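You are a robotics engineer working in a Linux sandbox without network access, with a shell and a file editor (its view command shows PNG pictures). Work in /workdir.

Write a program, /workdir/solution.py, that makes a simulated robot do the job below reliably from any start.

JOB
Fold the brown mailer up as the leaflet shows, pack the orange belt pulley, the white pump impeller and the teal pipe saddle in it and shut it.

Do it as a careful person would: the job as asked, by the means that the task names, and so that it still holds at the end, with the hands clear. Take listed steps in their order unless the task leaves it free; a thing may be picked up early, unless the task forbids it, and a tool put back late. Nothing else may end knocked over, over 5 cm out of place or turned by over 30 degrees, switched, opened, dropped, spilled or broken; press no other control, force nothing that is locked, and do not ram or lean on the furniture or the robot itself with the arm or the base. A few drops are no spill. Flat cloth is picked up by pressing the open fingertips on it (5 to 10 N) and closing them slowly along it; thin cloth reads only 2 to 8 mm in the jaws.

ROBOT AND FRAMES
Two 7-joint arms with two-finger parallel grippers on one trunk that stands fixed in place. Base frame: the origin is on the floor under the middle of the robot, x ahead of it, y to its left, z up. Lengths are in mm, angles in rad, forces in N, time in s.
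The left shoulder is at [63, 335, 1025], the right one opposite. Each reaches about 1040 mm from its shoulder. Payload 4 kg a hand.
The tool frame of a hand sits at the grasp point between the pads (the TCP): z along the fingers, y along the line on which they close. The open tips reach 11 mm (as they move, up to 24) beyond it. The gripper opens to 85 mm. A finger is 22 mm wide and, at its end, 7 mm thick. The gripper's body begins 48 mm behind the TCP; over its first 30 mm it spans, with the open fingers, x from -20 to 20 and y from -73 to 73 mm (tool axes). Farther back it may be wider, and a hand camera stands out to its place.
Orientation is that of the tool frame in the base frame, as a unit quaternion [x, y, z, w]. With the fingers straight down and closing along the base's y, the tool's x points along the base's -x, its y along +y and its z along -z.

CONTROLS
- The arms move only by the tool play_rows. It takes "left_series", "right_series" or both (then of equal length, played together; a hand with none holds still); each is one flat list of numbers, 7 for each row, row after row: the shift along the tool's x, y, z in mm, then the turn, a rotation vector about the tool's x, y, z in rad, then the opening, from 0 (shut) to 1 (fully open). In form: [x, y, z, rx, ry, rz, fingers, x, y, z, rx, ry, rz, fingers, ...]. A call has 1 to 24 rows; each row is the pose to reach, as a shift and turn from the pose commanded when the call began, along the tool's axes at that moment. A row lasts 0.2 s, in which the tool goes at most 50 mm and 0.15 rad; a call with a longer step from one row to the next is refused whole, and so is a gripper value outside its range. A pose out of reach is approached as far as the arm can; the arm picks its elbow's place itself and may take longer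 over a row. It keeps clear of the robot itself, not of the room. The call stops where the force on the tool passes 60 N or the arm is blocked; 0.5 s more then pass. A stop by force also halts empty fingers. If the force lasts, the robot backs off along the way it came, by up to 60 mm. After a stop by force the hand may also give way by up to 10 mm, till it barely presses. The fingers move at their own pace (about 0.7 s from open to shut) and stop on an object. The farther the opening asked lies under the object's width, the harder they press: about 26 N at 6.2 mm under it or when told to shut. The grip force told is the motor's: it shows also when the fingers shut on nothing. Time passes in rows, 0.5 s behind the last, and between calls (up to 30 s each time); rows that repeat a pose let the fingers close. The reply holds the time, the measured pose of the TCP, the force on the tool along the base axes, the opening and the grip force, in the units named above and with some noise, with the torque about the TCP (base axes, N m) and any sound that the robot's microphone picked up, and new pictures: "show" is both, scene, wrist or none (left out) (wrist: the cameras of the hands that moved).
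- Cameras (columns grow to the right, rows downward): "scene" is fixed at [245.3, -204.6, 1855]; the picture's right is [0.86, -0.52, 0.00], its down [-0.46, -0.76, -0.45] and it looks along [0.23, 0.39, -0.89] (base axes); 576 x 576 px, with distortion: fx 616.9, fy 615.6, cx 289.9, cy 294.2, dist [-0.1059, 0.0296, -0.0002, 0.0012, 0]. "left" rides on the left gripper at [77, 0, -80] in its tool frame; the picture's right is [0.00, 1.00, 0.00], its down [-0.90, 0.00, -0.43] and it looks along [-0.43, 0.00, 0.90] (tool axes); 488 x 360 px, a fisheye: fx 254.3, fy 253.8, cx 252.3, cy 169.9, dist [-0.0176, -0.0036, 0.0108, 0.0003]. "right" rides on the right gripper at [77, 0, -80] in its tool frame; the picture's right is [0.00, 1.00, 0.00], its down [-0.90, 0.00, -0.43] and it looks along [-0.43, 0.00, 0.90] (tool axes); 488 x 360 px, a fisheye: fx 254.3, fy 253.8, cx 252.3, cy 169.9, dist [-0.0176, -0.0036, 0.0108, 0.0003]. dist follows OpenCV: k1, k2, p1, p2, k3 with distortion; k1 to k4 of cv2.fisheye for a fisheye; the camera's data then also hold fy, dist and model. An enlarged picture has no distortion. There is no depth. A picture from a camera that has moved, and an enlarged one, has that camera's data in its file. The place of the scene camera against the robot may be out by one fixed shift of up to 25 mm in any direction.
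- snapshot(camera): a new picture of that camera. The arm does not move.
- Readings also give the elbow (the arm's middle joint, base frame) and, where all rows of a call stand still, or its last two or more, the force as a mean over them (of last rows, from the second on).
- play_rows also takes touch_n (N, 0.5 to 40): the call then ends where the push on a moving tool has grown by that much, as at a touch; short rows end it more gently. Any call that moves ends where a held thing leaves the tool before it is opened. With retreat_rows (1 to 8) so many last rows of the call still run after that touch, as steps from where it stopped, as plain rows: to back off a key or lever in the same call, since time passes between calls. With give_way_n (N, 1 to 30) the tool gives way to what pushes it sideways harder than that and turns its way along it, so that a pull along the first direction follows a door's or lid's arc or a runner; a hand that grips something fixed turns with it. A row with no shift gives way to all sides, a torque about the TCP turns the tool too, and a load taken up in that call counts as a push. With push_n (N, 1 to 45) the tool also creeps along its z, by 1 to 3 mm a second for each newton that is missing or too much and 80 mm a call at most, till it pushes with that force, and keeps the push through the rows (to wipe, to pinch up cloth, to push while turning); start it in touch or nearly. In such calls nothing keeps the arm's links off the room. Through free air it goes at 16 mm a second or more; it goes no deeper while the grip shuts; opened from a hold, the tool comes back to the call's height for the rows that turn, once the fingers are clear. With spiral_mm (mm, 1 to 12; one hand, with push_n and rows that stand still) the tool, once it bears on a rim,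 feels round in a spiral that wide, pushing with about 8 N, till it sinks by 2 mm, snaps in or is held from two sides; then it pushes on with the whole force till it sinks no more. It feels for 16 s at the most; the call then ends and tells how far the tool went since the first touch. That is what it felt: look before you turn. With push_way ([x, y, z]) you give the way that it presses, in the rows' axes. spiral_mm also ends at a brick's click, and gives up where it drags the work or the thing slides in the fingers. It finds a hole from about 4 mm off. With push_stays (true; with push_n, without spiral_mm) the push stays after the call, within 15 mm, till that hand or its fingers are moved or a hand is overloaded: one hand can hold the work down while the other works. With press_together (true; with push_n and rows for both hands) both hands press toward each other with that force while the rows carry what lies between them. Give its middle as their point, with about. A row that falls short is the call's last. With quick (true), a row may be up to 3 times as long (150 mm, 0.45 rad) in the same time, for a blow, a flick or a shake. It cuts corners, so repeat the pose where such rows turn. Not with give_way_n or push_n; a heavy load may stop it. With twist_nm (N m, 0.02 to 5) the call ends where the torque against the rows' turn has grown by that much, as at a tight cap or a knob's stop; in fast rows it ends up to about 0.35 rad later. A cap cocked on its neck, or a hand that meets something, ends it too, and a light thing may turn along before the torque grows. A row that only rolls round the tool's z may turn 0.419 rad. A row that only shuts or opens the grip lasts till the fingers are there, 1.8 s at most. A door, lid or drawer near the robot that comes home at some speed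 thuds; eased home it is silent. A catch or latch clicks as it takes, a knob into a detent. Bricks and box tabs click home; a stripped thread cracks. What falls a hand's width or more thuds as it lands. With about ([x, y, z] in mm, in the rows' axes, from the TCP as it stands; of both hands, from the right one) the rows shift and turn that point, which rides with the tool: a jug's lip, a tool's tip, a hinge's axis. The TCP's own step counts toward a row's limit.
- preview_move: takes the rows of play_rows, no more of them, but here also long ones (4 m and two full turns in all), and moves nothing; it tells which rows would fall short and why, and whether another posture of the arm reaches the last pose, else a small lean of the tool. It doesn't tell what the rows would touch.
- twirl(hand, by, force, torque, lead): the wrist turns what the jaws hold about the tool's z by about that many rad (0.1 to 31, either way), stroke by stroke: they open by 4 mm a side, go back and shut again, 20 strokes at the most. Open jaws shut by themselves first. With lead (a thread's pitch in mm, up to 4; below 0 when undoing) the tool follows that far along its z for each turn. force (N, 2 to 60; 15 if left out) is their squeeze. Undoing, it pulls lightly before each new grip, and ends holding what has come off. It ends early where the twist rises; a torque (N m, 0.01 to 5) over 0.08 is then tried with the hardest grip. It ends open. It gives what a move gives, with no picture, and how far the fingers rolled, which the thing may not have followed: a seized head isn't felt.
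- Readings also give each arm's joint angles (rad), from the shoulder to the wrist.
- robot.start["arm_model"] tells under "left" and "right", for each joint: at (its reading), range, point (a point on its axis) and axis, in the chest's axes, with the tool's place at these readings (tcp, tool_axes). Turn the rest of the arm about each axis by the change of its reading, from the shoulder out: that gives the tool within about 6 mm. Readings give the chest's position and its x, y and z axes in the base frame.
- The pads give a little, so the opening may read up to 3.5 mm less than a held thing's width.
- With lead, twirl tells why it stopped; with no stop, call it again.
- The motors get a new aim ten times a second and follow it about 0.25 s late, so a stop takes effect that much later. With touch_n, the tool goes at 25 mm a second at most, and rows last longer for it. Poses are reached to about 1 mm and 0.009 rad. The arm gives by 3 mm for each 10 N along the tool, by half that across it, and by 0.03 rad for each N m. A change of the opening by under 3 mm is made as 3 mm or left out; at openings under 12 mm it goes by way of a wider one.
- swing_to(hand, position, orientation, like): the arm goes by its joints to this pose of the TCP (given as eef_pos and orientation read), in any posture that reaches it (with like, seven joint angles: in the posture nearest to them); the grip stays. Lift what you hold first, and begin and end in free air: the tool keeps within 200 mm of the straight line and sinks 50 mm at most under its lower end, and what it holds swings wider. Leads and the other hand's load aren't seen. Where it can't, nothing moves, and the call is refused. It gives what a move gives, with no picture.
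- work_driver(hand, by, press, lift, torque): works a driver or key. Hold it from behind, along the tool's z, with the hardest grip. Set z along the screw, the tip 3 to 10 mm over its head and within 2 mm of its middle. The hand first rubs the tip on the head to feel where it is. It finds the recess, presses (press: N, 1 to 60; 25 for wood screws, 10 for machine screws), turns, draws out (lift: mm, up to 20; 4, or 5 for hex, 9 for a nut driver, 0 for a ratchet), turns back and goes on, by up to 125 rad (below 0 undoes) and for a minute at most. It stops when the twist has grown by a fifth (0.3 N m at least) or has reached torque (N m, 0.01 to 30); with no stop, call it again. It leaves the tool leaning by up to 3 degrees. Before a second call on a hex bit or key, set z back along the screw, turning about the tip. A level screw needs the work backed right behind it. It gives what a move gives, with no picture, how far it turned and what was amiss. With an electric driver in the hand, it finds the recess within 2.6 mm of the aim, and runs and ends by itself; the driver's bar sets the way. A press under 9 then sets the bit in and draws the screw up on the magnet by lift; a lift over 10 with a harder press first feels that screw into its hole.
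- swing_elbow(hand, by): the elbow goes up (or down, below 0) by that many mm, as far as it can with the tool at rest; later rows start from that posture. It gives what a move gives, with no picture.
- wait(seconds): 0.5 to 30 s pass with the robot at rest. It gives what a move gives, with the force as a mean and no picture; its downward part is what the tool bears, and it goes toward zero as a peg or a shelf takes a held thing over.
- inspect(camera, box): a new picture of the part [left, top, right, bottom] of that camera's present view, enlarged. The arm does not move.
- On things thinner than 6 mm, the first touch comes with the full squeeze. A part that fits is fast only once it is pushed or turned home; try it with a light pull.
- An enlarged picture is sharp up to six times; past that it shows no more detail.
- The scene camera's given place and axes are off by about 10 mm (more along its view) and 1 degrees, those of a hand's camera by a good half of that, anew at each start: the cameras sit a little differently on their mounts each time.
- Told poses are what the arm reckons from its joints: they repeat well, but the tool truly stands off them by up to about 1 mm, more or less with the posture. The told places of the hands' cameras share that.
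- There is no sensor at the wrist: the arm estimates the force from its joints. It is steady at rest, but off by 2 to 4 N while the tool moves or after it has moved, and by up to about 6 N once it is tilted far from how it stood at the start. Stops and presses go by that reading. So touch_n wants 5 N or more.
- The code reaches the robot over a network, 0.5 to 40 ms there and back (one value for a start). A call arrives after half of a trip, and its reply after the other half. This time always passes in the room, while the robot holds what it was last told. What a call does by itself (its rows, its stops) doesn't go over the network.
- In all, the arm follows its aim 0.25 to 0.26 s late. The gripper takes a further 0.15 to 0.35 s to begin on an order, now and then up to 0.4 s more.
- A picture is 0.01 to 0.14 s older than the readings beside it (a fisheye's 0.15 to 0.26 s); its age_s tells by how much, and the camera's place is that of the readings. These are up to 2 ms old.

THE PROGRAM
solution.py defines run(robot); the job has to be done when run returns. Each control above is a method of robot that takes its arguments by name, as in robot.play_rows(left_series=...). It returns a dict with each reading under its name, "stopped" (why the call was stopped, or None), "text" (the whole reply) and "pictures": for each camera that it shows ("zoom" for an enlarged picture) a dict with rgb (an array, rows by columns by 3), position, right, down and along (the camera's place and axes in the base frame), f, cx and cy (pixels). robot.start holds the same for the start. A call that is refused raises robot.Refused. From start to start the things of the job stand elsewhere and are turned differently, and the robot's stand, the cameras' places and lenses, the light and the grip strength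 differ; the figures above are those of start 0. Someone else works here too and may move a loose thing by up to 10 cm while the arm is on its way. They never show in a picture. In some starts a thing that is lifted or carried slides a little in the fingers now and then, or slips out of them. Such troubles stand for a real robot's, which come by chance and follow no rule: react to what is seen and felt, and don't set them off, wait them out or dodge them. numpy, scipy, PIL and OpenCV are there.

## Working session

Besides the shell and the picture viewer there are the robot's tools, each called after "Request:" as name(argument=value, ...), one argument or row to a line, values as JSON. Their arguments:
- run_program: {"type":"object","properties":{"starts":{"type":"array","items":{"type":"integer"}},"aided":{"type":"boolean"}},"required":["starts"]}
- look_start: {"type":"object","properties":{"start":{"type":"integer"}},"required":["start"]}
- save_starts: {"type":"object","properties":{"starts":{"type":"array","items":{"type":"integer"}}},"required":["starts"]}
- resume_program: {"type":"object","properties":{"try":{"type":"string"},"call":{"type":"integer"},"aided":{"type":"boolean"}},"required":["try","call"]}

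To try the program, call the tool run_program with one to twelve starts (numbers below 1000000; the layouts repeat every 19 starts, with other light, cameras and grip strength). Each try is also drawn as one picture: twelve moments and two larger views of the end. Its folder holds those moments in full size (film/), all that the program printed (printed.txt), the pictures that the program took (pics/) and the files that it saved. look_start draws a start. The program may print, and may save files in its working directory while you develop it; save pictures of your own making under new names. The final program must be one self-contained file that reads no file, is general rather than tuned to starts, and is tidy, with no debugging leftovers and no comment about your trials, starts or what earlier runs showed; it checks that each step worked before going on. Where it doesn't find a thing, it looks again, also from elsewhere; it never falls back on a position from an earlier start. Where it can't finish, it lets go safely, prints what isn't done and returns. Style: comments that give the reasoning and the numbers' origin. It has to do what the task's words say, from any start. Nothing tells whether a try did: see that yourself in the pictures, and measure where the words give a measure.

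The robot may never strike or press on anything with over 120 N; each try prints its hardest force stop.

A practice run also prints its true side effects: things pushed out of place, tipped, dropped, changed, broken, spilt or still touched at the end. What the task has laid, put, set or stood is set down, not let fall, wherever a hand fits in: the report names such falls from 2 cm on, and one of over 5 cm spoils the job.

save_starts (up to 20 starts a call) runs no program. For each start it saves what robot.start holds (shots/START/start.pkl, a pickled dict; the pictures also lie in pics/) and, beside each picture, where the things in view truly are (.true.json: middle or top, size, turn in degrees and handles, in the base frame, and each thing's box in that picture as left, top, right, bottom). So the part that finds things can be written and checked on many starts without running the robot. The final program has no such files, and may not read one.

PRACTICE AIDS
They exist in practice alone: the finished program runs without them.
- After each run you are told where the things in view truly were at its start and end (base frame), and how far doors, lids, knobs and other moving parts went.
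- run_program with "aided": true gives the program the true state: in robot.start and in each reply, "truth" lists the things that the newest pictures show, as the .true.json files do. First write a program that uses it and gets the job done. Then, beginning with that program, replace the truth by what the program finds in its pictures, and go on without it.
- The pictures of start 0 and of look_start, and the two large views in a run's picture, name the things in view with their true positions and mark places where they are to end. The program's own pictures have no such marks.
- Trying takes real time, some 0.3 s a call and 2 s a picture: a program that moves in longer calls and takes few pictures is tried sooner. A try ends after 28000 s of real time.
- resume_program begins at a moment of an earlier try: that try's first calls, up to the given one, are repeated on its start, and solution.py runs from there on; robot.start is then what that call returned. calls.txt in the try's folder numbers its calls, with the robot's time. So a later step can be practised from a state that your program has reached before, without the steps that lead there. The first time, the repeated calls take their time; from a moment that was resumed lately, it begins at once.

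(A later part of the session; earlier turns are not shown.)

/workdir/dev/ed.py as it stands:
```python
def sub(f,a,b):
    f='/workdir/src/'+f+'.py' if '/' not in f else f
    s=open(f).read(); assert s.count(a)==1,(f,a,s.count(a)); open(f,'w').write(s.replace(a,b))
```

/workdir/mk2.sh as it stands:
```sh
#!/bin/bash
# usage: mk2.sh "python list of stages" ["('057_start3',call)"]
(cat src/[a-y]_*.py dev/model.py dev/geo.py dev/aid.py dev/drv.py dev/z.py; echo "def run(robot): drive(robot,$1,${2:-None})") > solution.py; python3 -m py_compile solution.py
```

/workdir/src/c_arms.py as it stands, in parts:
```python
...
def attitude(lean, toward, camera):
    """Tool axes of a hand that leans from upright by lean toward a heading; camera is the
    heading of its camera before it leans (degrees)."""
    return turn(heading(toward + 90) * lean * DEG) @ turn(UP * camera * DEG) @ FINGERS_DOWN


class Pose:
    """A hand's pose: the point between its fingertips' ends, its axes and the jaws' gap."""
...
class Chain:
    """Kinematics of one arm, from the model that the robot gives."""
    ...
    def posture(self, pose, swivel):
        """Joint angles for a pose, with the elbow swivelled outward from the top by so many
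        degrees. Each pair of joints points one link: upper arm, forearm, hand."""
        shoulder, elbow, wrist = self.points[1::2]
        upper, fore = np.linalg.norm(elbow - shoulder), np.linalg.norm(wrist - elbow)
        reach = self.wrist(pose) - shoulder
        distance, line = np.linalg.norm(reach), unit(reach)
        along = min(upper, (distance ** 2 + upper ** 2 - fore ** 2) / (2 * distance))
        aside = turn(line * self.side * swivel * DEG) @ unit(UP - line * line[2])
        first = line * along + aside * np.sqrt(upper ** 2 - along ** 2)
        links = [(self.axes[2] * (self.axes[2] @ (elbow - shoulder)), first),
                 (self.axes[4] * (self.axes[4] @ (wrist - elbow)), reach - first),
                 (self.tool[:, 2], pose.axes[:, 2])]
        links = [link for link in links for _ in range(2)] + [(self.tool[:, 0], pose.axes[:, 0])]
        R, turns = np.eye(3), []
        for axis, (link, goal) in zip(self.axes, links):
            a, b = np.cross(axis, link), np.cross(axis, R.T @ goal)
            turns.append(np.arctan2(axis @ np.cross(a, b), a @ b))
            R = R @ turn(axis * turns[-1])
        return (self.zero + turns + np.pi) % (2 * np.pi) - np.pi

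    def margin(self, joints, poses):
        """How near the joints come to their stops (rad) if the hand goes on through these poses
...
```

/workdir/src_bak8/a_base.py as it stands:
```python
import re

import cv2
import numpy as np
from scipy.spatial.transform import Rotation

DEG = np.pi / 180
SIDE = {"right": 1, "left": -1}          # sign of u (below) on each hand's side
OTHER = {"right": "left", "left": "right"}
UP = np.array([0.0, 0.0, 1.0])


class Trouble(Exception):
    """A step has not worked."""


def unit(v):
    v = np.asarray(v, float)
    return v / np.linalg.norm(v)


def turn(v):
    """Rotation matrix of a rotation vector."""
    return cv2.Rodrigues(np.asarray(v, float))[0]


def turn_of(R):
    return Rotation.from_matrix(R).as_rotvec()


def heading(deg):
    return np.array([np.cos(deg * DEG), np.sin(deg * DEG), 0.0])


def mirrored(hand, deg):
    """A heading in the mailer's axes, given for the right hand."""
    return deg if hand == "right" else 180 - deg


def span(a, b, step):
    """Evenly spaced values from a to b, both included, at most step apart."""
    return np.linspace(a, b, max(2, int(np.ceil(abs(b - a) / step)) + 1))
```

```bash
cd /workdir && tail -60 runs/093_start834822/joints.txt | cut -c1-170; grep -E "margin" runs/093_start834822/log.txt; tail -12 runs/093_start834822/log.txt | cut -c1-330
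```

```text
144 ['fold_sides', 'nudge_back_wall']  2.33 -0.70  2.51  2.20 -0.13  0.48 -1.18 el1348 |  0.07  1.36 -0.81  1.07 -0.23  0.89 -0.17 el1116 |
145 ['fold_sides', 'nudge_back_wall']  2.33 -0.70  2.51  2.19 -0.13  0.48 -1.18 el1348 |  0.06  1.31 -0.82  1.19 -0.24  0.82 -0.18 el1137 |
146 ['fold_sides', 'nudge_back_wall']  2.33 -0.70  2.51  2.19 -0.13  0.48 -1.18 el1348 |  0.06  1.31 -0.82  1.18 -0.24  0.82 -0.18 el1137 |
147 ['fold_sides', 'nudge_back_wall']  2.33 -0.70  2.51  2.20 -0.13  0.48 -1.18 el1348 |  0.06  1.33 -0.81  1.13 -0.24  0.85 -0.17 el1128 |
148 ['fold_sides', 'nudge_back_wall']  2.33 -0.70  2.51  2.20 -0.13  0.48 -1.18 el1348 | -0.11  1.30 -0.81  1.23 -0.23  0.91 -0.08 el1140 |
149 ['ready', 'retire']  2.33 -0.70  2.51  2.20 -0.13  0.48 -1.18 el1348 |  0.04  0.33 -0.55  1.48  0.17  1.36 -0.59 el1422 |
150 ['peek', 'ready']  2.33 -0.70  2.51  2.20 -0.13  0.48 -1.18 el1348 | -0.75  0.92 -1.67  1.76  0.46  0.92  2.29 el1284 |
151 ['peek', 'ready']  2.33 -0.70  2.51  2.20 -0.13  0.48 -1.18 el1348 | -0.75  0.91 -1.66  1.76  0.46  0.93  2.28 el1287 |
152 ['curl_side', 'peek']  2.33 -0.70  2.51  2.20 -0.13  0.48 -1.18 el1348 | -0.31  0.92 -1.35  1.72  0.56  0.64  2.12 el1284 |
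153 ['photo', 'photo']  2.33 -0.70  2.51  2.20 -0.13  0.48 -1.18 el1348 | -0.31  0.92 -1.35  1.72  0.56  0.64  2.12 el1285 |
155 ['fold_side', 'curl_side']  2.13 -0.85  2.43  2.13 -0.17  0.61 -0.99 el1307 | -0.55  1.33 -1.08  2.02  0.89  0.20  2.35 el1132 |
156 ['fold_side', 'curl_side']  2.13 -0.85  2.43  2.13 -0.17  0.61 -0.99 el1307 | -0.41  1.28 -1.02  2.00  0.87  0.11  2.27 el1150 |
157 ['fold_side', 'curl_side']  2.33 -0.70  2.52  2.19 -0.15  0.48 -1.15 el1347 | -0.46  1.33 -1.13  1.99  0.86  0.16  2.28 el1131 |
158 ['fold_side', 'curl_side']  2.34 -0.70  2.52  2.20 -0.15  0.48 -1.16 el1349 |  0.45  0.92 -0.66  1.53  0.63  0.48  1.87 el1284 |
159 ['fold_side', 'curl_side']  2.34 -0.70  2.52  2.20 -0.15  0.48 -1.16 el1349 |  0.59  0.92 -0.55  1.44  0.65  0.65  1.80 el1282 |
160 ['fold_side', 'curl_side']  2.34 -0.70  2.52  2.20 -0.15  0.48 -1.16 el1349 |  0.60  0.92 -0.55  1.44  0.66  0.64  1.79 el1282 |
161 ['fold_side', 'curl_side']  2.34 -0.70  2.52  2.20 -0.15  0.48 -1.16 el1349 | -0.09  1.16 -1.06  1.83  0.70  0.06  2.13 el1197 |
162 ['fold_side', 'lock_side']  2.34 -0.70  2.52  2.20 -0.15  0.48 -1.16 el1349 | -0.39  1.27 -1.14  1.98  0.82  0.13  2.23 el1156 |
163 ['fold_side', 'lock_side']  2.34 -0.70  2.52  2.20 -0.15  0.48 -1.16 el1349 |  0.54  0.87 -0.54  1.54  0.59  0.53  1.85 el1297 |
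164 ['fold_side', 'lock_side']  2.34 -0.70  2.52  2.20 -0.15  0.48 -1.16 el1349 |  0.81  0.96 -0.39  1.25  0.62  0.95  1.75 el1266 |
165 ['fold_side', 'lock_side']  2.34 -0.70  2.52  2.20 -0.15  0.48 -1.16 el1349 |  0.78  0.95 -0.38  1.35  0.64  0.86  1.73 el1269 |
166 ['fold_side', 'lock_side']  2.34 -0.70  2.52  2.20 -0.15  0.48 -1.16 el1349 |  0.78  0.95 -0.38  1.34  0.65  0.86  1.73 el1270 |
167 ['fold_side', 'lock_side']  2.34 -0.70  2.52  2.20 -0.15  0.48 -1.16 el1349 |  0.78  0.95 -0.37  1.35  0.65  0.86  1.73 el1270 |
168 ['fold_side', 'lock_side']  2.34 -0.70  2.52  2.19 -0.15  0.48 -1.16 el1349 |  0.78  0.95 -0.38  1.35  0.65  0.86  1.73 el1270 |
169 ['fold_side', 'lock_side']  2.34 -0.70  2.52  2.19 -0.15  0.48 -1.16 el1349 |  0.78  0.82 -0.43  1.33  0.59  1.02  1.77 el1315 |
170 ['fold_side', 'lock_side']  2.34 -0.70  2.52  2.19 -0.15  0.48 -1.16 el1349 |  0.77  0.86 -0.42  1.32  0.61  0.99  1.77 el1301 |
171 ['fold_side', 'lock_side']  2.34 -0.70  2.52  2.19 -0.15  0.48 -1.16 el1348 |  0.77  0.87 -0.42  1.32  0.61  0.97  1.77 el1297 |
172 ['fold_side', 'lock_side']  2.34 -0.70  2.52  2.19 -0.15  0.48 -1.16 el1348 |  0.76  0.80 -0.46  1.25  0.57  1.10  1.82 el1319 |
173 ['ready', 'retire']  2.34 -0.70  2.52  2.19 -0.15  0.48 -1.16 el1348 |  0.01  0.35 -0.61  1.47  0.20  1.38  2.52 el1420 |
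174 ['peek', 'ready']  2.34 -0.70  2.52  2.19 -0.15  0.48 -1.16 el1348 | -0.75  0.91 -1.66  1.77  0.45  0.92  2.29 el1287 |
175 ['peek', 'ready']  2.34 -0.70  2.52  2.19 -0.15  0.48 -1.16 el1348 | -0.75  0.90 -1.66  1.77  0.45  0.92  2.29 el1290 |
176 ['take_side', 'peek']  2.34 -0.70  2.52  2.19 -0.15  0.48 -1.16 el1348 | -0.30  0.91 -1.35  1.73  0.57  0.63  2.10 el1286 |
177 ['photo', 'photo']  2.34 -0.70  2.52  2.19 -0.15  0.48 -1.16 el1348 | -0.31  0.91 -1.35  1.74  0.57  0.63  2.10 el1288 |
179 ['fold_sides', 'take_side']  2.34 -0.70  2.52  2.19 -0.15  0.48 -1.16 el1348 |  0.83  0.83 -0.55  1.52  1.03  0.99  1.30 el1312 |
180 ['fold_sides', 'take_side']  2.34 -0.70  2.52  2.19 -0.15  0.48 -1.16 el1348 |  0.82  0.90 -0.51  1.52  1.09  0.92  1.27 el1289 |
181 ['fold_sides', 'take_side']  2.34 -0.70  2.52  2.19 -0.15  0.48 -1.16 el1348 |  0.82  0.90 -0.51  1.52  1.09  0.92  1.27 el1290 |
182 ['fold_sides', 'let_go']  2.34 -0.70  2.52  2.19 -0.15  0.48 -1.16 el1349 |  0.82  0.90 -0.51  1.52  1.09  0.92  1.27 el1289 |
183 ['fold_sides', 'let_go']  2.14 -0.47  2.44  2.06 -0.19  0.87 -1.10 el1400 |  0.82  0.90 -0.51  1.52  1.09  0.92  1.27 el1289 |
184 ['let_go', 'retire']  2.12 -0.45  2.60  1.32  0.23  1.43 -1.08 el1405 |  0.82  0.90 -0.51  1.52  1.09  0.92  1.27 el1289 |
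185 ['ready', 'retire']  2.12 -0.45  2.60  1.33  0.23  1.43 -1.08 el1405 |  0.82  0.90 -0.51  1.52  1.09  0.92  1.27 el1289 |
186 ['peek', 'ready']  1.96 -0.76  2.47  1.12 -0.16  1.80 -2.59 el1331 |  0.82  0.90 -0.51  1.52  1.09  0.92  1.27 el1289 |
187 ['peek', 'ready']  1.96 -0.77  2.47  1.12 -0.16  1.80 -2.58 el1330 |  0.82  0.90 -0.51  1.52  1.09  0.92  1.27 el1289 |
188 ['curl_side', 'peek']  2.04 -0.66  2.44  1.61 -0.26  1.35 -2.61 el1360 |  0.82  0.90 -0.51  1.52  1.09  0.92  1.27 el1290 |
189 ['photo', 'photo']  2.04 -0.66  2.43  1.61 -0.26  1.35 -2.61 el1361 |  0.82  0.90 -0.51  1.52  1.09  0.92  1.27 el1290 |
191 ['fold_side', 'curl_side']  1.95 -1.17  2.55  1.43 -0.09  1.26 -2.34 el1191 |  0.76  0.80 -0.44  1.76  1.29  0.60  0.98 el1320 |
192 ['fold_side', 'curl_side']  1.98 -1.13  2.55  1.57 -0.12  1.14 -2.35 el1205 |  0.76  0.80 -0.44  1.76  1.29  0.60  0.98 el1320 |
193 ['fold_side', 'curl_side']  1.96 -1.13  2.51  1.55 -0.16  1.23 -2.38 el1209 |  0.83  0.90 -0.50  1.52  1.09  0.92  1.27 el1289 |
194 ['fold_side', 'curl_side']  2.44 -0.65  2.55  2.14 -0.26  0.44 -2.68 el1363 |  0.83  0.90 -0.50  1.52  1.09  0.91  1.27 el1289 |
195 ['fold_side', 'curl_side']  2.66 -0.57  2.72  2.21 -0.21  0.28 -2.81 el1379 |  0.83  0.90 -0.50  1.52  1.09  0.91  1.27 el1289 |
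196 ['fold_side', 'curl_side']  2.66 -0.57  2.72  2.21 -0.21  0.28 -2.81 el1379 |  0.83  0.90 -0.50  1.52  1.09  0.91  1.27 el1289 |
197 ['fold_side', 'curl_side']  2.07 -0.97  2.41  1.88 -0.32  0.95 -2.46 el1266 |  0.83  0.90 -0.50  1.52  1.09  0.92  1.27 el1289 |
198 ['fold_side', 'lock_side']  1.97 -1.07  2.48  1.63 -0.20  1.20 -2.40 el1230 |  0.83  0.90 -0.50  1.52  1.09  0.92  1.27 el1289 |
199 ['fold_side', 'lock_side']  2.49 -0.59  2.62  2.19 -0.20  0.36 -2.74 el1375 |  0.83  0.90 -0.50  1.52  1.09  0.92  1.27 el1289 |
200 ['fold_side', 'lock_side']  3.05 -0.50  3.05  2.26 -0.10  0.18 -3.05 el1393 |  0.83  0.90 -0.50  1.52  1.09  0.92  1.27 el1289 |
201 ['give_up', 'let_go']  3.05 -0.50  3.05  2.26 -0.10  0.18 -3.05 el1394 |  0.83  0.90 -0.50  1.52  1.09  0.91  1.27 el1289 |
202 ['give_up', 'let_go']  3.05 -0.50  3.05  2.26 -0.10  0.18 -3.05 el1394 |  0.85  0.72 -0.59  1.51  0.94  1.09  1.35 el1342 |
203 ['let_go', 'retire']  3.05 -0.50  3.05  2.26 -0.10  0.18 -3.05 el1394 | -0.15  0.42 -0.90  1.46  0.33  1.42  2.40 el1410 |
204 ['give_up', 'let_go']  3.05 -0.50  3.05  2.26 -0.10  0.18 -3.05 el1394 | -0.15  0.43 -0.89  1.46  0.33  1.42  2.40 el1410 |
205 ['give_up', 'let_go']  3.01 -0.19  3.04  2.19 -0.08  0.56 -3.06 el1437 | -0.15  0.43 -0.89  1.46  0.33  1.42  2.40 el1410 |
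206 ['let_go', 'retire']  2.18 -0.43  2.69  1.33  0.19  1.42 -2.64 el1407 | -0.15  0.43 -0.89  1.46  0.33  1.42  2.40 el1410 |
   #185 margin -0.17 ['curl_side', 'peek', 'ready']
#172 == fold_side right 66s err [-1.5, -2.0, 0.1] 0.4 {'lid': 3} | front=90 back=88 lid=-12 tuck~-2 rfe=90 rbe~90 ro=90 rt=94 ri=85 lfe=91 lbe=91 | [449, 230, 742] -90 0 | R[83,-7,129] d[0,0,-1] f[-2,1,2] g0 L[-49,-52,41] d[-1,0,0] f[0,-3,-1] g3 | hh80 q0.34l4 el1319 sw20,22
#181 == take_side right 18s err [-2.0, -0.4, 0.1] 0.4 {} | front=90 back=89 lid~-12 tuck~-2 rfe=90 rbe~90 ro=90 rt=94 ri=86 lfe=91 lbe=91 | [449, 231, 742] -90 0 | R[85,-14,46] d[2,1,0] f[0,0,3] g10 L[-48,-52,41] d[-1,0,0] f[-2,-2,0] g3 | hh74 q0.34l4 el1287 sw23,22
#184 == let_go left 5s err [-1.0, 0.6, 0.1] 0.4 {} | front=89 back=89 lid=-12 rfe=90 rbe~90 ro=90 rt=94 ri=86 lfe=91 lbe=91 | [448, 232, 742] -90 0 | R[85,-13,46] d[1,0,0] f[-2,1,3] g10 L[-381,0,290] d[-1,0,0] f[0,-2,0] g30 | hh80 q0.34l4 el1290 sw23,14
   #185 margin -0.17 ['curl_side', 'peek', 'ready']
#190 peek err [0.2, 0.4, 0.1] 1.1 {} | front=89 back=89 lid=-12 rfe~90 rbe~90 ro=90 rt=94 ri=86 lfe=91 lbe=91 | [448, 232, 742] -90 0 | R[85,-13,45] d[1,0,0] f[-1,1,3] g10 L[-158,10,220] d[0,0,0] f[-1,-2,-1] g0 | hh204 q0.25l6 el1290 sw23,24
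#191 rolled | front=89 back=89 lid=-12 rfe~90 rbe~90 ro=90 rt=94 ri=86 lfe=91 lbe~91 | [449, 229, 759] -90 11 | R[92,-14,45] d[1,1,-1] f[-3,0,0] g10 L[-260,-4,20] d[0,1,0] f[1,-2,3] g0 | hh322 q0.50l3 el1191 sw18,31
#195 curled | front=89 back=89 lid~-12 rfe~90 rbe~90 ro=90 rt=94 ri=86 lfe=90 lbe=91 lo=89 lt=98 li=39 | [449, 233, 741] -89 0 | R[85,-15,46] d[0,1,0] f[-3,0,3] g10 L[-44,4,41] d[1,1,1] f[4,-1,2] g0 | hh37 q0.24l7 el1206 sw23,13
   #200 left hand out of reach, approached as far as the arm can: row 3 (row 3: joint 1, 3, 7 at its end (1 is at the shoulder); short by 3.0 mm and 0.052 rad)
#200 FAILED | front=89 back=89 lid~-12 rfe~90 rbe~90 ro=90 rt=94 ri=86 lfe=90 lbe=90 lo=89 lt=93 li=29 | [449, 232, 741] -90 0 | R[85,-14,46] d[0,0,0] f[-1,2,3] g10 L[-63,-2,42] d[0,0,0] f[0,-1,1] g56 | hh26 q0.00l3 el1230 sw23,2
Trouble('left hand out of reach, approached as far as the arm can: row 3 (row 3: joint 1, 3, 7 at its end (1 is at the shoulder); short by 3.0 mm and 0.052 rad)') g:1823 fold_side:1284 <genexpr>:1284 lock_side:1258 move:423 go:418
#203 == let_go right 5s err [-0.8, -0.6, 0.1] 0.1 {'left outer': -88, 'left top': -93, 'left inner': -30} | front=89 back=89 lid=-12 rfe~90 rbe~90 ro~90 rt=93 ri=87 lfe=90 lbe=90 lo=88 lt=93 li=30 | [449, 231, 741] -89 0 | R[378,-8,291] d[-1,0,1] f[-2,2,3] g30 L[-64,0,42] d[0,0,0] f[0,-1,1] g56 | hh25 q0.00l3 el1290 sw24,2
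#206 == let_go left 3s err [-21.6, 7.1, 0.1] -0.9 {'left outer': -50, 'left top': -56, 'left inner': -20} | front~89 back~89 lid~-12 rfe~90 rbe~90 ro=90 rt=93 ri=87 lfe~89 lbe~90 lo=50 lt=56 li=20 | [442, 210, 741] -88 0 | R[357,-6,291] d[-1,0,1] f[-2,0,1] g30 L[-400,23,292] d[2,2,2] f[2,-3,1] g56 | hh341 q-0.01l7 el1394 sw24,11
```

```bash
cd /workdir && head -75 runs/093_start834822/joints.txt | cut -c1-150 | awk 'NR<=30 || NR%3==0'; python3 - <<'E'
import pickle,glob,numpy as np
for f in sorted(glob.glob('/workdir/shots/*/start.pkl'),key=lambda f:int(f.split('/')[-2])):
    s=pickle.load(open(f,'rb')); print(f.split('/')[-2], np.round(s['left_joint angles'],2), np.round(s['right_joint angles'],2))
E
```

```text
0 ['__init__']  2.39 -0.81  1.43  1.60  0.81  1.66  2.21 el1319 |  0.13  0.56 -0.52  1.23  0.27  1.41  2.52 el1382 |
1 ['survey']  2.39 -0.81  1.43  1.60  0.81  1.66  2.21 el1319 | -1.57  0.32 -2.16  1.93  0.39  1.01 -0.76 el1426 |
2 ['survey']  2.39 -0.81  1.43  1.60  0.81  1.66  2.21 el1319 | -1.56  0.32 -2.16  1.93  0.39  1.00 -0.76 el1426 |
3 ['survey']  0.89 -0.35  0.84  1.97  0.13  1.03 -0.12 el1421 | -1.56  0.32 -2.16  1.93  0.39  1.00 -0.76 el1426 |
4 ['survey']  0.89 -0.35  0.85  1.97  0.12  1.03 -0.11 el1422 | -1.56  0.32 -2.16  1.93  0.39  1.00 -0.76 el1426 |
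5 ['photo', 'photo']  0.89 -0.35  0.85  1.97  0.12  1.03 -0.11 el1422 | -1.56  0.32 -2.16  1.93  0.39  1.00 -0.76 el1426 |
7 ['photo', 'photo']  0.89 -0.35  0.85  1.97  0.12  1.03 -0.11 el1422 | -1.56  0.32 -2.16  1.93  0.39  1.00 -0.76 el1426 |
9 ['survey', 'look_round']  2.01 -0.71  2.45  1.01  0.43  1.54  0.56 el1346 | -1.56  0.32 -2.16  1.93  0.39  1.00 -0.76 el1426 |
10 ['survey', 'look_round']  2.01 -0.71  2.45  1.01  0.43  1.54  0.56 el1346 | -1.56  0.32 -2.16  1.93  0.39  1.00 -0.76 el1426 |
11 ['survey', 'look_round']  2.01 -0.71  2.45  1.01  0.43  1.54  0.56 el1346 |  0.92  0.90 -0.52  0.82  0.67  1.25 -1.40 el1290 |
12 ['survey', 'look_round']  2.01 -0.71  2.45  1.01  0.43  1.54  0.56 el1346 |  0.92  0.90 -0.52  0.80  0.67  1.26 -1.39 el1287 |
13 ['photo', 'photo']  2.01 -0.71  2.45  1.01  0.43  1.54  0.56 el1346 |  0.92  0.90 -0.52  0.80  0.67  1.26 -1.39 el1287 |
15 ['survey', 'look_round']  2.01 -0.71  2.45  1.01  0.43  1.54  0.56 el1346 |  0.95  0.88 -0.45  0.73  0.57  1.37 -2.48 el1294 |
16 ['survey', 'look_round']  2.01 -0.71  2.45  1.01  0.43  1.54  0.56 el1346 |  0.95  0.89 -0.45  0.71  0.57  1.40 -2.48 el1291 |
17 ['photo', 'photo']  2.01 -0.71  2.45  1.01  0.43  1.54  0.56 el1346 |  0.95  0.89 -0.45  0.71  0.57  1.40 -2.48 el1291 |
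19 ['survey', 'look_round']  2.01 -0.71  2.45  1.01  0.43  1.54  0.56 el1346 |  0.71  0.90 -0.55  0.83  0.36  1.15  0.41 el1289 |
20 ['survey', 'look_round']  2.01 -0.71  2.45  1.01  0.43  1.54  0.56 el1346 |  0.71  0.89 -0.55  0.84  0.36  1.14  0.42 el1291 |
21 ['photo', 'photo']  2.01 -0.71  2.45  1.01  0.43  1.54  0.56 el1346 |  0.71  0.89 -0.55  0.84  0.36  1.14  0.42 el1291 |
23 ['survey', 'look_round']  2.01 -0.71  2.45  1.01  0.43  1.54  0.56 el1346 |  0.22  0.59 -0.77  1.26  0.40  1.44 -0.95 el1377 |
24 ['survey', 'look_round']  2.01 -0.71  2.45  1.01  0.43  1.54  0.56 el1346 |  0.21  0.59 -0.78  1.26  0.40  1.44 -0.96 el1377 |
25 ['survey', 'look_round']  1.83 -0.32  1.58  2.11  0.56  0.79 -0.55 el1425 |  0.21  0.59 -0.78  1.26  0.39  1.44 -0.96 el1377 |
26 ['survey', 'look_round']  1.84 -0.33  1.59  2.10  0.56  0.79 -0.55 el1425 |  0.21  0.59 -0.78  1.26  0.39  1.44 -0.96 el1378 |
27 ['photo', 'photo']  1.84 -0.33  1.59  2.10  0.56  0.79 -0.55 el1425 |  0.21  0.59 -0.78  1.26  0.39  1.44 -0.96 el1376 |
29 ['survey', 'look_round']  2.41 -0.38  1.92  1.92  0.70  1.09 -1.94 el1417 |  0.21  0.59 -0.77  1.26  0.39  1.44 -0.96 el1376 |
30 ['survey', 'look_round']  2.41 -0.39  1.92  1.91  0.69  1.10 -1.94 el1416 |  0.21  0.59 -0.77  1.26  0.39  1.44 -0.96 el1376 |
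31 ['photo', 'photo']  2.41 -0.39  1.92  1.91  0.69  1.10 -1.94 el1415 |  0.21  0.59 -0.77  1.26  0.39  1.44 -0.96 el1376 |
33 ['survey', 'look_round']  2.03 -0.46  1.97  1.81  0.26  1.02  1.40 el1405 |  0.21  0.59 -0.77  1.26  0.39  1.44 -0.96 el1376 |
34 ['survey', 'look_round']  2.02 -0.45  1.97  1.82  0.26  1.01  1.40 el1407 |  0.21  0.59 -0.77  1.26  0.39  1.44 -0.96 el1376 |
35 ['photo', 'photo']  2.03 -0.45  1.97  1.82  0.26  1.02  1.40 el1406 |  0.21  0.59 -0.77  1.26  0.39  1.44 -0.96 el1378 |
37 ['survey', 'feel_table']  2.39 -0.53  2.18  1.88  0.51  1.00 -0.43 el1389 |  0.21  0.59 -0.77  1.26  0.39  1.44 -0.96 el1376 |
40 ['survey', 'feel_table']  2.59 -0.78  2.46  2.02  0.84  0.64 -0.70 el1326 |  0.21  0.59 -0.77  1.26  0.39  1.44 -0.96 el1378 |
43 ['bring_to_edge', 'ready']  2.39 -0.54  2.16  1.88  0.54  1.01 -0.46 el1388 |  0.25  0.54 -0.68  1.22  0.33  1.49 -1.36 el1388 |
46 ['bring_to_edge', 'ready']  1.90 -0.80  2.03  0.98  0.70  1.69  0.86 el1321 |  0.25  0.54 -0.68  1.23  0.33  1.49 -1.35 el1388 |
49 ['photo', 'photo']  2.54 -0.90  2.15  1.18  0.72  1.41  0.17 el1290 |  0.70  1.04 -0.54  0.59  0.46  1.57 -1.46 el1239 |
54 ['take_front_wall', 'bring_to_edge']  2.70 -0.90  2.41  1.77  0.82  0.80 -0.71 el1288 |  0.40  1.10 -0.63  1.17  0.64  1.07 -1.06 el1220 |
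57 ['photo', 'photo']  2.56 -0.66  2.20  1.60  0.57  1.18 -0.49 el1361 |  0.38  0.89 -0.70  1.00  0.53  1.41 -0.96 el1292 |
62 ['raise_front_wall', 'ready']  2.56 -0.66  2.20  1.60  0.57  1.18 -0.48 el1360 | -1.33  0.35 -2.01  2.13  0.50  0.65  0.66 el1422 |
65 ['take_front_wall', 'raise_front_wall']  2.75 -0.82  2.37  2.05  0.73  0.66 -0.81 el1314 | -1.34  0.35 -2.01  2.13  0.51  0.66  0.66 el1422 |
68 ['take_front_wall', 'raise_front_wall']  2.76 -0.82  2.37  2.05  0.74  0.65 -0.81 el1315 |  1.00  0.74 -0.32  1.97  1.65  0.48 -1.12 el1337 |
71 ['take_front_wall', 'raise_front_wall']  2.09 -0.84  1.92  1.68  0.36  1.21 -0.15 el1311 |  1.02  0.74 -0.31  1.97  1.65  0.50 -1.14 el1336 |
75 ['fold_front_and_back', 'fold_back_wall']  2.52 -1.12  2.18  1.58  0.53  0.89 -0.35 el1212 |  1.17  0.73 -0.38  2.06  1.67  0.62 -1.32 el1340 |
78 ['fold_front_and_back', 'fold_back_wall']  2.52 -1.13  2.19  1.58  0.55  0.86 -0.36 el1207 |  0.31  1.27 -1.09  0.79  0.43  1.46  0.55 el1154 |
81 ['fold_front_and_back', 'fold_back_wall']  2.19 -1.04  2.05  1.27  0.46  1.39 -0.01 el1241 |  0.26  0.95 -1.10  1.45  0.53  0.99  0.22 el1274 |
84 ['ready', 'retire']  1.85 -0.62  1.98  1.33  0.56  1.54  0.18 el1370 |  0.45  1.01 -0.85  1.48  0.78  0.72  0.10 el1252 |
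87 ['overbend_back_wall', 'peek']  1.81 -1.00  1.75  1.61  0.25  1.32 -0.01 el1257 |  0.45  1.01 -0.85  1.48  0.78  0.72  0.10 el1252 |
0 [ 0.49  0.57  1.05  1.53 -0.5   1.34 -2.53] [-0.2   0.44  0.51  1.41 -0.22  1.35 -2.42]
1 [ 0.16  0.61 -0.5   1.31  0.29  1.3   2.48] [ 0.69  0.63  1.41  1.59 -0.62  1.46 -2.38]
2 [-0.06  0.52 -0.68  1.32  0.32  1.41  2.54] [-0.23  0.3  -0.85  1.51  0.22  1.44  2.52]
3 [-0.3   0.5  -0.82  1.56  0.38  1.24  2.57] [-0.02  0.37 -0.73  1.41  0.25  1.46  2.44]
4 [ 0.1   0.56 -0.51  1.33  0.27  1.32  2.53] [ 0.52  0.44  0.92  1.49 -0.35  1.38 -2.72]
5 [-0.54  0.41 -1.01  1.46  0.35  1.46  2.67] [-0.03  0.34 -0.69  1.46  0.21  1.42  2.48]
6 [ 0.4   0.41 -0.3   1.24  0.12  1.5   2.46] [-0.7   0.54 -1.37  1.45  0.53  1.57  2.5 ]
7 [-0.4   0.62 -1.19  1.4   0.57  1.5   2.38] [-0.12  0.57 -0.78  1.4   0.4   1.33  2.47]
8 [ 0.37  0.42 -0.35  1.26  0.14  1.48  2.44] [-0.62  0.69 -1.11  1.47  0.62  1.37  2.62]
9 [-0.25  0.29 -0.52  1.47  0.14  1.42  2.87] [-0.29  0.54 -0.97  1.36  0.44  1.47  2.49]
10 [-0.1   0.49 -0.6   1.5   0.28  1.24  2.6 ] [-0.63  0.58 -1.35  1.47  0.57  1.53  2.44]
11 [ 0.46  0.37 -0.45  1.51  0.17  1.3   2.22] [ 0.62  0.45  1.3   1.62 -0.44  1.41 -2.41]
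12 [-0.04  0.36 -0.76  1.4   0.25  1.48  2.44] [-0.69  0.67 -1.44  1.58  0.66  1.48  2.36]
13 [ 0.21  0.62 -0.49  1.16  0.28  1.43  2.47] [ 2.1  -0.62  1.44  1.64  0.61  1.58  2.46]
14 [-0.62  0.63 -1.16  1.54  0.59  1.36  2.54] [ 0.1   0.6  -0.59  1.27  0.33  1.36  2.47]
15 [-0.2   0.44 -0.66  1.5   0.28  1.29  2.65] [-0.08  0.52 -0.69  1.37  0.33  1.36  2.53]
16 [-0.6   0.43 -1.09  1.5   0.38  1.44  2.64] [ 0.01  0.35 -0.65  1.49  0.22  1.37  2.47]
17 [-0.09  0.53 -0.64  1.46  0.32  1.26  2.55] [-0.64  0.56 -1.34  1.45  0.54  1.55  2.47]
18 [ 0.05  0.59 -0.62  1.33  0.34  1.33  2.47] [-0.56  0.56 -1.27  1.42  0.54  1.54  2.46]
```

Request:
save_starts(
  starts=[1001,1002,1003,1004,1005,1006,1007,1008,1009,1010,1011,1012,1013,1014,1015,1016,1017,1018,1019,1020],
)

```text
shots/1001: start.pkl, pics/000_scene.true.json, pics/000_right.true.json, pics/000_left.true.json
shots/1002: start.pkl, pics/000_scene.true.json, pics/000_right.true.json, pics/000_left.true.json
shots/1003: start.pkl, pics/000_scene.true.json, pics/000_right.true.json, pics/000_left.true.json
shots/1004: start.pkl, pics/000_scene.true.json, pics/000_right.true.json, pics/000_left.true.json
shots/1005: start.pkl, pics/000_scene.true.json, pics/000_right.true.json, pics/000_left.true.json
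shots/1006: start.pkl, pics/000_scene.true.json, pics/000_right.true.json, pics/000_left.true.json
shots/1007: start.pkl, pics/000_scene.true.json, pics/000_right.true.json, pics/000_left.true.json
shots/1008: start.pkl, pics/000_scene.true.json, pics/000_right.true.json, pics/000_left.true.json
shots/1009: start.pkl, pics/000_scene.true.json, pics/000_right.true.json, pics/000_left.true.json
shots/1010: start.pkl, pics/000_scene.true.json, pics/000_right.true.json, pics/000_left.true.json
shots/1011: start.pkl, pics/000_scene.true.json, pics/000_right.true.json, pics/000_left.true.json
shots/1012: start.pkl, pics/000_scene.true.json, pics/000_right.true.json, pics/000_left.true.json
shots/1013: start.pkl, pics/000_scene.true.json, pics/000_right.true.json, pics/000_left.true.json
shots/1014: start.pkl, pics/000_scene.true.json, pics/000_right.true.json, pics/000_left.true.json
shots/1015: start.pkl, pics/000_scene.true.json, pics/000_right.true.json, pics/000_left.true.json
shots/1016: start.pkl, pics/000_scene.true.json, pics/000_right.true.json, pics/000_left.true.json
shots/1017: start.pkl, pics/000_scene.true.json, pics/000_right.true.json, pics/000_left.true.json
shots/1018: start.pkl, pics/000_scene.true.json, pics/000_right.true.json, pics/000_left.true.json
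shots/1019: start.pkl, pics/000_scene.true.json, pics/000_right.true.json, pics/000_left.true.json
shots/1020: start.pkl, pics/000_scene.true.json, pics/000_right.true.json, pics/000_left.true.json
```

Request:
save_starts(
  starts=[1021,1022,1023,1024,1025,1026,1027,1028,1029,1030,1031,1032,1033,1034,1035,1036,1037,1038,1039,1040],
)

```text
shots/1021: start.pkl, pics/000_scene.true.json, pics/000_right.true.json, pics/000_left.true.json
shots/1022: start.pkl, pics/000_scene.true.json, pics/000_right.true.json, pics/000_left.true.json
shots/1023: start.pkl, pics/000_scene.true.json, pics/000_right.true.json, pics/000_left.true.json
shots/1024: start.pkl, pics/000_scene.true.json, pics/000_right.true.json, pics/000_left.true.json
shots/1025: start.pkl, pics/000_scene.true.json, pics/000_right.true.json, pics/000_left.true.json
shots/1026: start.pkl, pics/000_scene.true.json, pics/000_right.true.json, pics/000_left.true.json
shots/1027: start.pkl, pics/000_scene.true.json, pics/000_right.true.json, pics/000_left.true.json
shots/1028: start.pkl, pics/000_scene.true.json, pics/000_right.true.json, pics/000_left.true.json
shots/1029: start.pkl, pics/000_scene.true.json, pics/000_right.true.json, pics/000_left.true.json
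shots/1030: start.pkl, pics/000_scene.true.json, pics/000_right.true.json, pics/000_left.true.json
shots/1031: start.pkl, pics/000_scene.true.json, pics/000_right.true.json, pics/000_left.true.json
shots/1032: start.pkl, pics/000_scene.true.json, pics/000_right.true.json, pics/000_left.true.json
shots/1033: start.pkl, pics/000_scene.true.json, pics/000_right.true.json, pics/000_left.true.json
shots/1034: start.pkl, pics/000_scene.true.json, pics/000_right.true.json, pics/000_left.true.json
shots/1035: start.pkl, pics/000_scene.true.json, pics/000_right.true.json, pics/000_left.true.json
shots/1036: start.pkl, pics/000_scene.true.json, pics/000_right.true.json, pics/000_left.true.json
shots/1037: start.pkl, pics/000_scene.true.json, pics/000_right.true.json, pics/000_left.true.json
shots/1038: start.pkl, pics/000_scene.true.json, pics/000_right.true.json, pics/000_left.true.json
shots/1039: start.pkl, pics/000_scene.true.json, pics/000_right.true.json, pics/000_left.true.json
shots/1040: start.pkl, pics/000_scene.true.json, pics/000_right.true.json, pics/000_left.true.json
```

```bash
cd /workdir && python3 - <<'E'
import pickle,glob,numpy as np
np.set_printoptions(linewidth=200,suppress=True)
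for f in sorted(glob.glob('/workdir/shots/10??/start.pkl'),key=lambda f:int(f.split('/')[-2])):
    s=pickle.load(open(f,'rb')); n=int(f.split('/')[-2]); L,R=np.array(s['left_joint angles']),np.array(s['right_joint angles'])
    print(n,n%19, np.round(L,1), np.round(R,1), np.round(s['left_eef_pos']),np.round(s['right_eef_pos']),'<<<' if min(L[1],L[5],R[1],R[5])<0.15 else '')
E
```

```text
1001 13 [ 0.4  0.5 -0.3  1.4  0.2  1.2  2.4] [ 0.5  0.4  1.   1.5 -0.3  1.4 -2.6] [457.  53. 985.] [ 483. -400. 1063.] 
1002 14 [-0.3  0.4 -0.8  1.4  0.3  1.5  2.7] [ 0.   0.4 -0.7  1.5  0.2  1.4  2.5] [ 488.  240. 1071.] [ 440. -131. 1053.] 
1003 15 [-0.2  0.5 -0.8  1.4  0.4  1.4  2.5] [-0.1  0.6 -0.8  1.4  0.4  1.3  2.4] [ 505.  201. 1041.] [ 519. -158.  988.] 
1004 16 [-0.1  0.5 -0.6  1.3  0.3  1.4  2.6] [-0.5  0.6 -1.1  1.6  0.5  1.3  2.5] [ 508.  192. 1050.] [ 488. -239.  991.] 
1005 17 [-0.2  0.4 -0.6  1.5  0.3  1.3  2.6] [-0.5  0.7 -1.1  1.5  0.6  1.4  2.5] [ 497.  220. 1016.] [ 531. -288.  975.] 
1006 18 [-0.   0.3 -0.6  1.5  0.2  1.4  2.5] [-0.7  0.6 -1.4  1.5  0.6  1.5  2.5] [ 434.  153. 1077.] [ 471. -271. 1065.] 
1007 0 [-0.6  0.5 -1.2  1.5  0.4  1.5  2.6] [ 0.   0.6 -0.6  1.3  0.3  1.4  2.5] [ 466.  280. 1069.] [ 525. -142. 1024.] 
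1008 1 [ 0.3  0.4 -0.4  1.4  0.2  1.4  2.5] [-0.8  0.6 -1.5  1.5  0.6  1.6  2.5] [ 450.   97. 1050.] [ 454. -301. 1074.] 
1009 2 [-0.1  0.5 -0.6  1.4  0.3  1.3  2.6] [-0.6  0.6 -1.3  1.5  0.6  1.5  2.4] [ 512.  181. 1010.] [ 475. -264. 1062.] 
1010 3 [-0.2  0.4 -0.5  1.5  0.2  1.3  2.8] [-0.1  0.6 -0.8  1.4  0.4  1.3  2.5] [ 487.  240. 1021.] [ 518. -165.  993.] 
1011 4 [ 0.2  0.6 -0.5  1.2  0.3  1.4  2.5] [-0.8  0.6 -1.5  1.5  0.6  1.6  2.5] [ 535.   93. 1010.] [ 456. -296. 1066.] 
1012 5 [-0.3  0.4 -0.7  1.6  0.3  1.2  2.7] [-0.1  0.3 -0.8  1.5  0.2  1.4  2.5] [ 480.  255. 1005.] [ 435. -152. 1056.] 
1013 6 [ 0.4  0.4 -0.3  1.3  0.1  1.4  2.5] [-0.6  0.6 -1.3  1.5  0.6  1.5  2.4] [ 454.   74. 1066.] [ 479. -258. 1061.] 
1014 7 [-0.1  0.3 -0.7  1.5  0.2  1.4  2.5] [-0.3  0.5 -0.9  1.4  0.4  1.4  2.5] [ 432.  158. 1053.] [ 499. -216. 1047.] 
1015 8 [ 0.1  0.5 -0.5  1.3  0.2  1.4  2.6] [ 0.7  0.7  1.3  1.6 -0.7  1.4 -2.5] [ 518.  162. 1038.] [ 526. -354.  982.] 
1016 9 [-0.4  0.5 -0.9  1.6  0.4  1.3  2.5] [-0.1  0.5 -0.7  1.4  0.4  1.4  2.5] [492. 231. 996.] [ 516. -170. 1011.] 
1017 10 [-0.   0.3 -0.6  1.5  0.2  1.4  2.6] [-0.2  0.6 -0.9  1.5  0.5  1.3  2.4] [ 429.  164. 1058.] [ 507. -195.  975.] 
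1018 11 [ 0.5  0.5 -0.3  1.4  0.1  1.3  2.4] [-0.8  0.7 -1.6  1.6  0.7  1.5  2.4] [459.  27. 990.] [ 450. -305. 1032.] 
1019 12 [ 0.1  0.6 -0.6  1.3  0.3  1.4  2.5] [-0.8  0.6 -1.5  1.6  0.6  1.5  2.4] [ 528.  126. 1015.] [ 457. -295. 1056.] 
1020 13 [ 0.1  0.6 -0.6  1.3  0.3  1.3  2.5] [ 0.8  0.4  1.4  1.6 -0.4  1.4 -2.6] [529. 125. 987.] [ 457. -358. 1055.] 
1021 14 [-0.5  0.7 -1.   1.4  0.6  1.4  2.6] [-0.1  0.5 -0.8  1.3  0.4  1.4  2.5] [550. 312. 986.] [ 516. -170. 1038.] 
1022 15 [-0.1  0.5 -0.5  1.5  0.3  1.2  2.6] [-0.3  0.6 -0.9  1.5  0.5  1.2  2.5] [505. 201. 994.] [ 502. -207.  974.] 
1023 16 [-0.3  0.5 -0.9  1.5  0.4  1.4  2.5] [-0.3  0.5 -1.   1.4  0.4  1.5  2.5] [ 498.  217. 1020.] [ 503. -207. 1057.] 
1024 17 [-0.1  0.4 -0.6  1.4  0.2  1.3  2.7] [-0.4  0.6 -1.   1.5  0.5  1.3  2.4] [ 499.  216. 1030.] [ 499. -215.  999.] 
1025 18 [-0.1  0.6 -0.8  1.4  0.4  1.3  2.5] [-0.3  0.5 -0.8  1.5  0.4  1.3  2.5] [516. 168. 992.] [ 501. -212.  990.] 
1026 0 [ 0.6  0.4  1.2  1.5 -0.4  1.5 -2.6] [ 0.2  0.6 -0.5  1.2  0.3  1.4  2.5] [ 477.  406. 1066.] [ 531. -114. 1018.] 
1027 1 [ 0.3  0.6 -0.4  1.1  0.3  1.5  2.5] [ 0.6  0.5  1.1  1.5 -0.5  1.4 -2.6] [ 539.   74. 1032.] [ 516. -381. 1015.] 
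1028 2 [-0.   0.5 -0.7  1.3  0.3  1.4  2.5] [-0.2  0.3 -0.8  1.6  0.2  1.4  2.5] [ 520.  159. 1030.] [ 424. -178. 1063.] 
1029 3 [-0.5  0.5 -1.   1.5  0.4  1.4  2.6] [-0.2  0.6 -0.8  1.5  0.4  1.3  2.5] [ 476.  262. 1032.] [ 511. -185.  975.] 
1030 4 [ 0.2  0.4 -0.5  1.3  0.2  1.5  2.5] [-0.6  0.7 -1.4  1.6  0.7  1.5  2.3] [ 448.  105. 1078.] [ 477. -260. 1016.] 
1031 5 [-0.6  0.6 -1.2  1.6  0.6  1.4  2.5] [-0.   0.3 -0.7  1.5  0.2  1.4  2.5] [ 472.  271. 1009.] [ 437. -142. 1051.] 
1032 6 [ 0.1  0.6 -0.6  1.2  0.3  1.4  2.5] [ 0.4  0.5  0.9  1.4 -0.4  1.4 -2.6] [ 532.  108. 1023.] [ 546. -393. 1023.] 
1033 7 [-0.2  0.6 -0.9  1.5  0.5  1.3  2.4] [-0.3  0.6 -1.   1.5  0.5  1.4  2.5] [510. 186. 993.] [ 500. -212. 1010.] 
1034 8 [ 0.1  0.6 -0.6  1.3  0.3  1.4  2.5] [ 0.5  0.5  0.9  1.6 -0.4  1.3 -2.7] [ 530.  116. 1000.] [ 520. -350.  989.] 
1035 9 [-0.   0.2 -0.5  1.5  0.1  1.4  2.6] [-0.2  0.3 -0.8  1.5  0.2  1.4  2.5] [ 422.  181. 1083.] [ 427. -171. 1068.] 
1036 10 [-0.2  0.5 -0.8  1.3  0.4  1.4  2.5] [-0.7  0.5 -1.3  1.4  0.5  1.6  2.5] [ 508.  194. 1050.] [ 470. -273. 1083.] 
1037 11 [ 0.3  0.4 -0.4  1.3  0.2  1.4  2.4] [ 0.5  0.5  1.1  1.4 -0.4  1.5 -2.6] [ 454.   77. 1061.] [ 503. -405. 1070.] 
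1038 12 [ 0.1  0.3 -0.5  1.5  0.2  1.4  2.5] [-0.6  0.6 -1.3  1.5  0.6  1.5  2.4] [ 441.  132. 1051.] [ 484. -250. 1032.] 
1039 13 [ 0.2  0.4 -0.5  1.4  0.2  1.4  2.4] [-0.8  0.6 -1.5  1.6  0.6  1.5  2.4] [ 449.   98. 1037.] [ 453. -301. 1057.] 
1040 14 [-0.5  0.5 -1.1  1.5  0.4  1.4  2.6] [-0.   0.6 -0.7  1.4  0.4  1.3  2.5] [ 476.  262. 1038.] [ 521. -151.  973.] 
```

```bash
cd /workdir && python3 - <<'E'
exec(open('/workdir/dev/ed.py').read())
sub('c_arms',"""        return (self.zero + turns + np.pi) % (2 * np.pi) - np.pi
""","""        joints = self.zero + turns
        # Shoulder and wrist can each bend two ways. Bent backward, as an arm may be at first, they
        # need half a turn more of the joints on either side, which brings those to their stops.
        for bend in (1, 5):
            if self.zero[bend] < 0:
                joints[bend - 1:bend + 2] = joints[bend - 1:bend + 2] * [1, -1, 1] + [np.pi, 0, np.pi]
        return (joints + np.pi) % (2 * np.pi) - np.pi
""")
E
./mk2.sh ALL; python3 - <<'E'
import pickle,numpy as np
src=''.join(open('/workdir/src/'+f).read() for f in ('a_base.py','b_mailer.py','c_arms.py'))
exec(src)
np.set_printoptions(precision=2,suppress=True)
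for n in (12,13):
    s=pickle.load(open('/workdir/shots/%d/start.pkl'%n,'rb')); c=Chain(s,'right')
    print(n,c.zero)
    for p in (Pose([450,-200,1000],attitude(0,0,0)),Pose([450,50,800],attitude(40,-90,-90))):
        j=c.posture(p,25); print(j,c.margin(j,[p]))
E
```

```text
12 [-0.69  0.67 -1.44  1.58  0.67  1.48  2.36]
[-0.36  0.41 -1.    1.6   0.36  1.32 -0.69] 0.7172561776926596
[ 0.    0.83 -0.61  1.92 -0.81  0.29 -1.18] 1.3664966775647795
13 [ 2.1  -0.62  1.44  1.64  0.61  1.58  2.47]
[-0.41  0.4  -1.04  1.63  0.35  1.32 -0.69] 0.7164602668928004
[-0.01  0.82 -0.61  1.96 -0.86  0.27 -1.13] 1.3576518698598143
```

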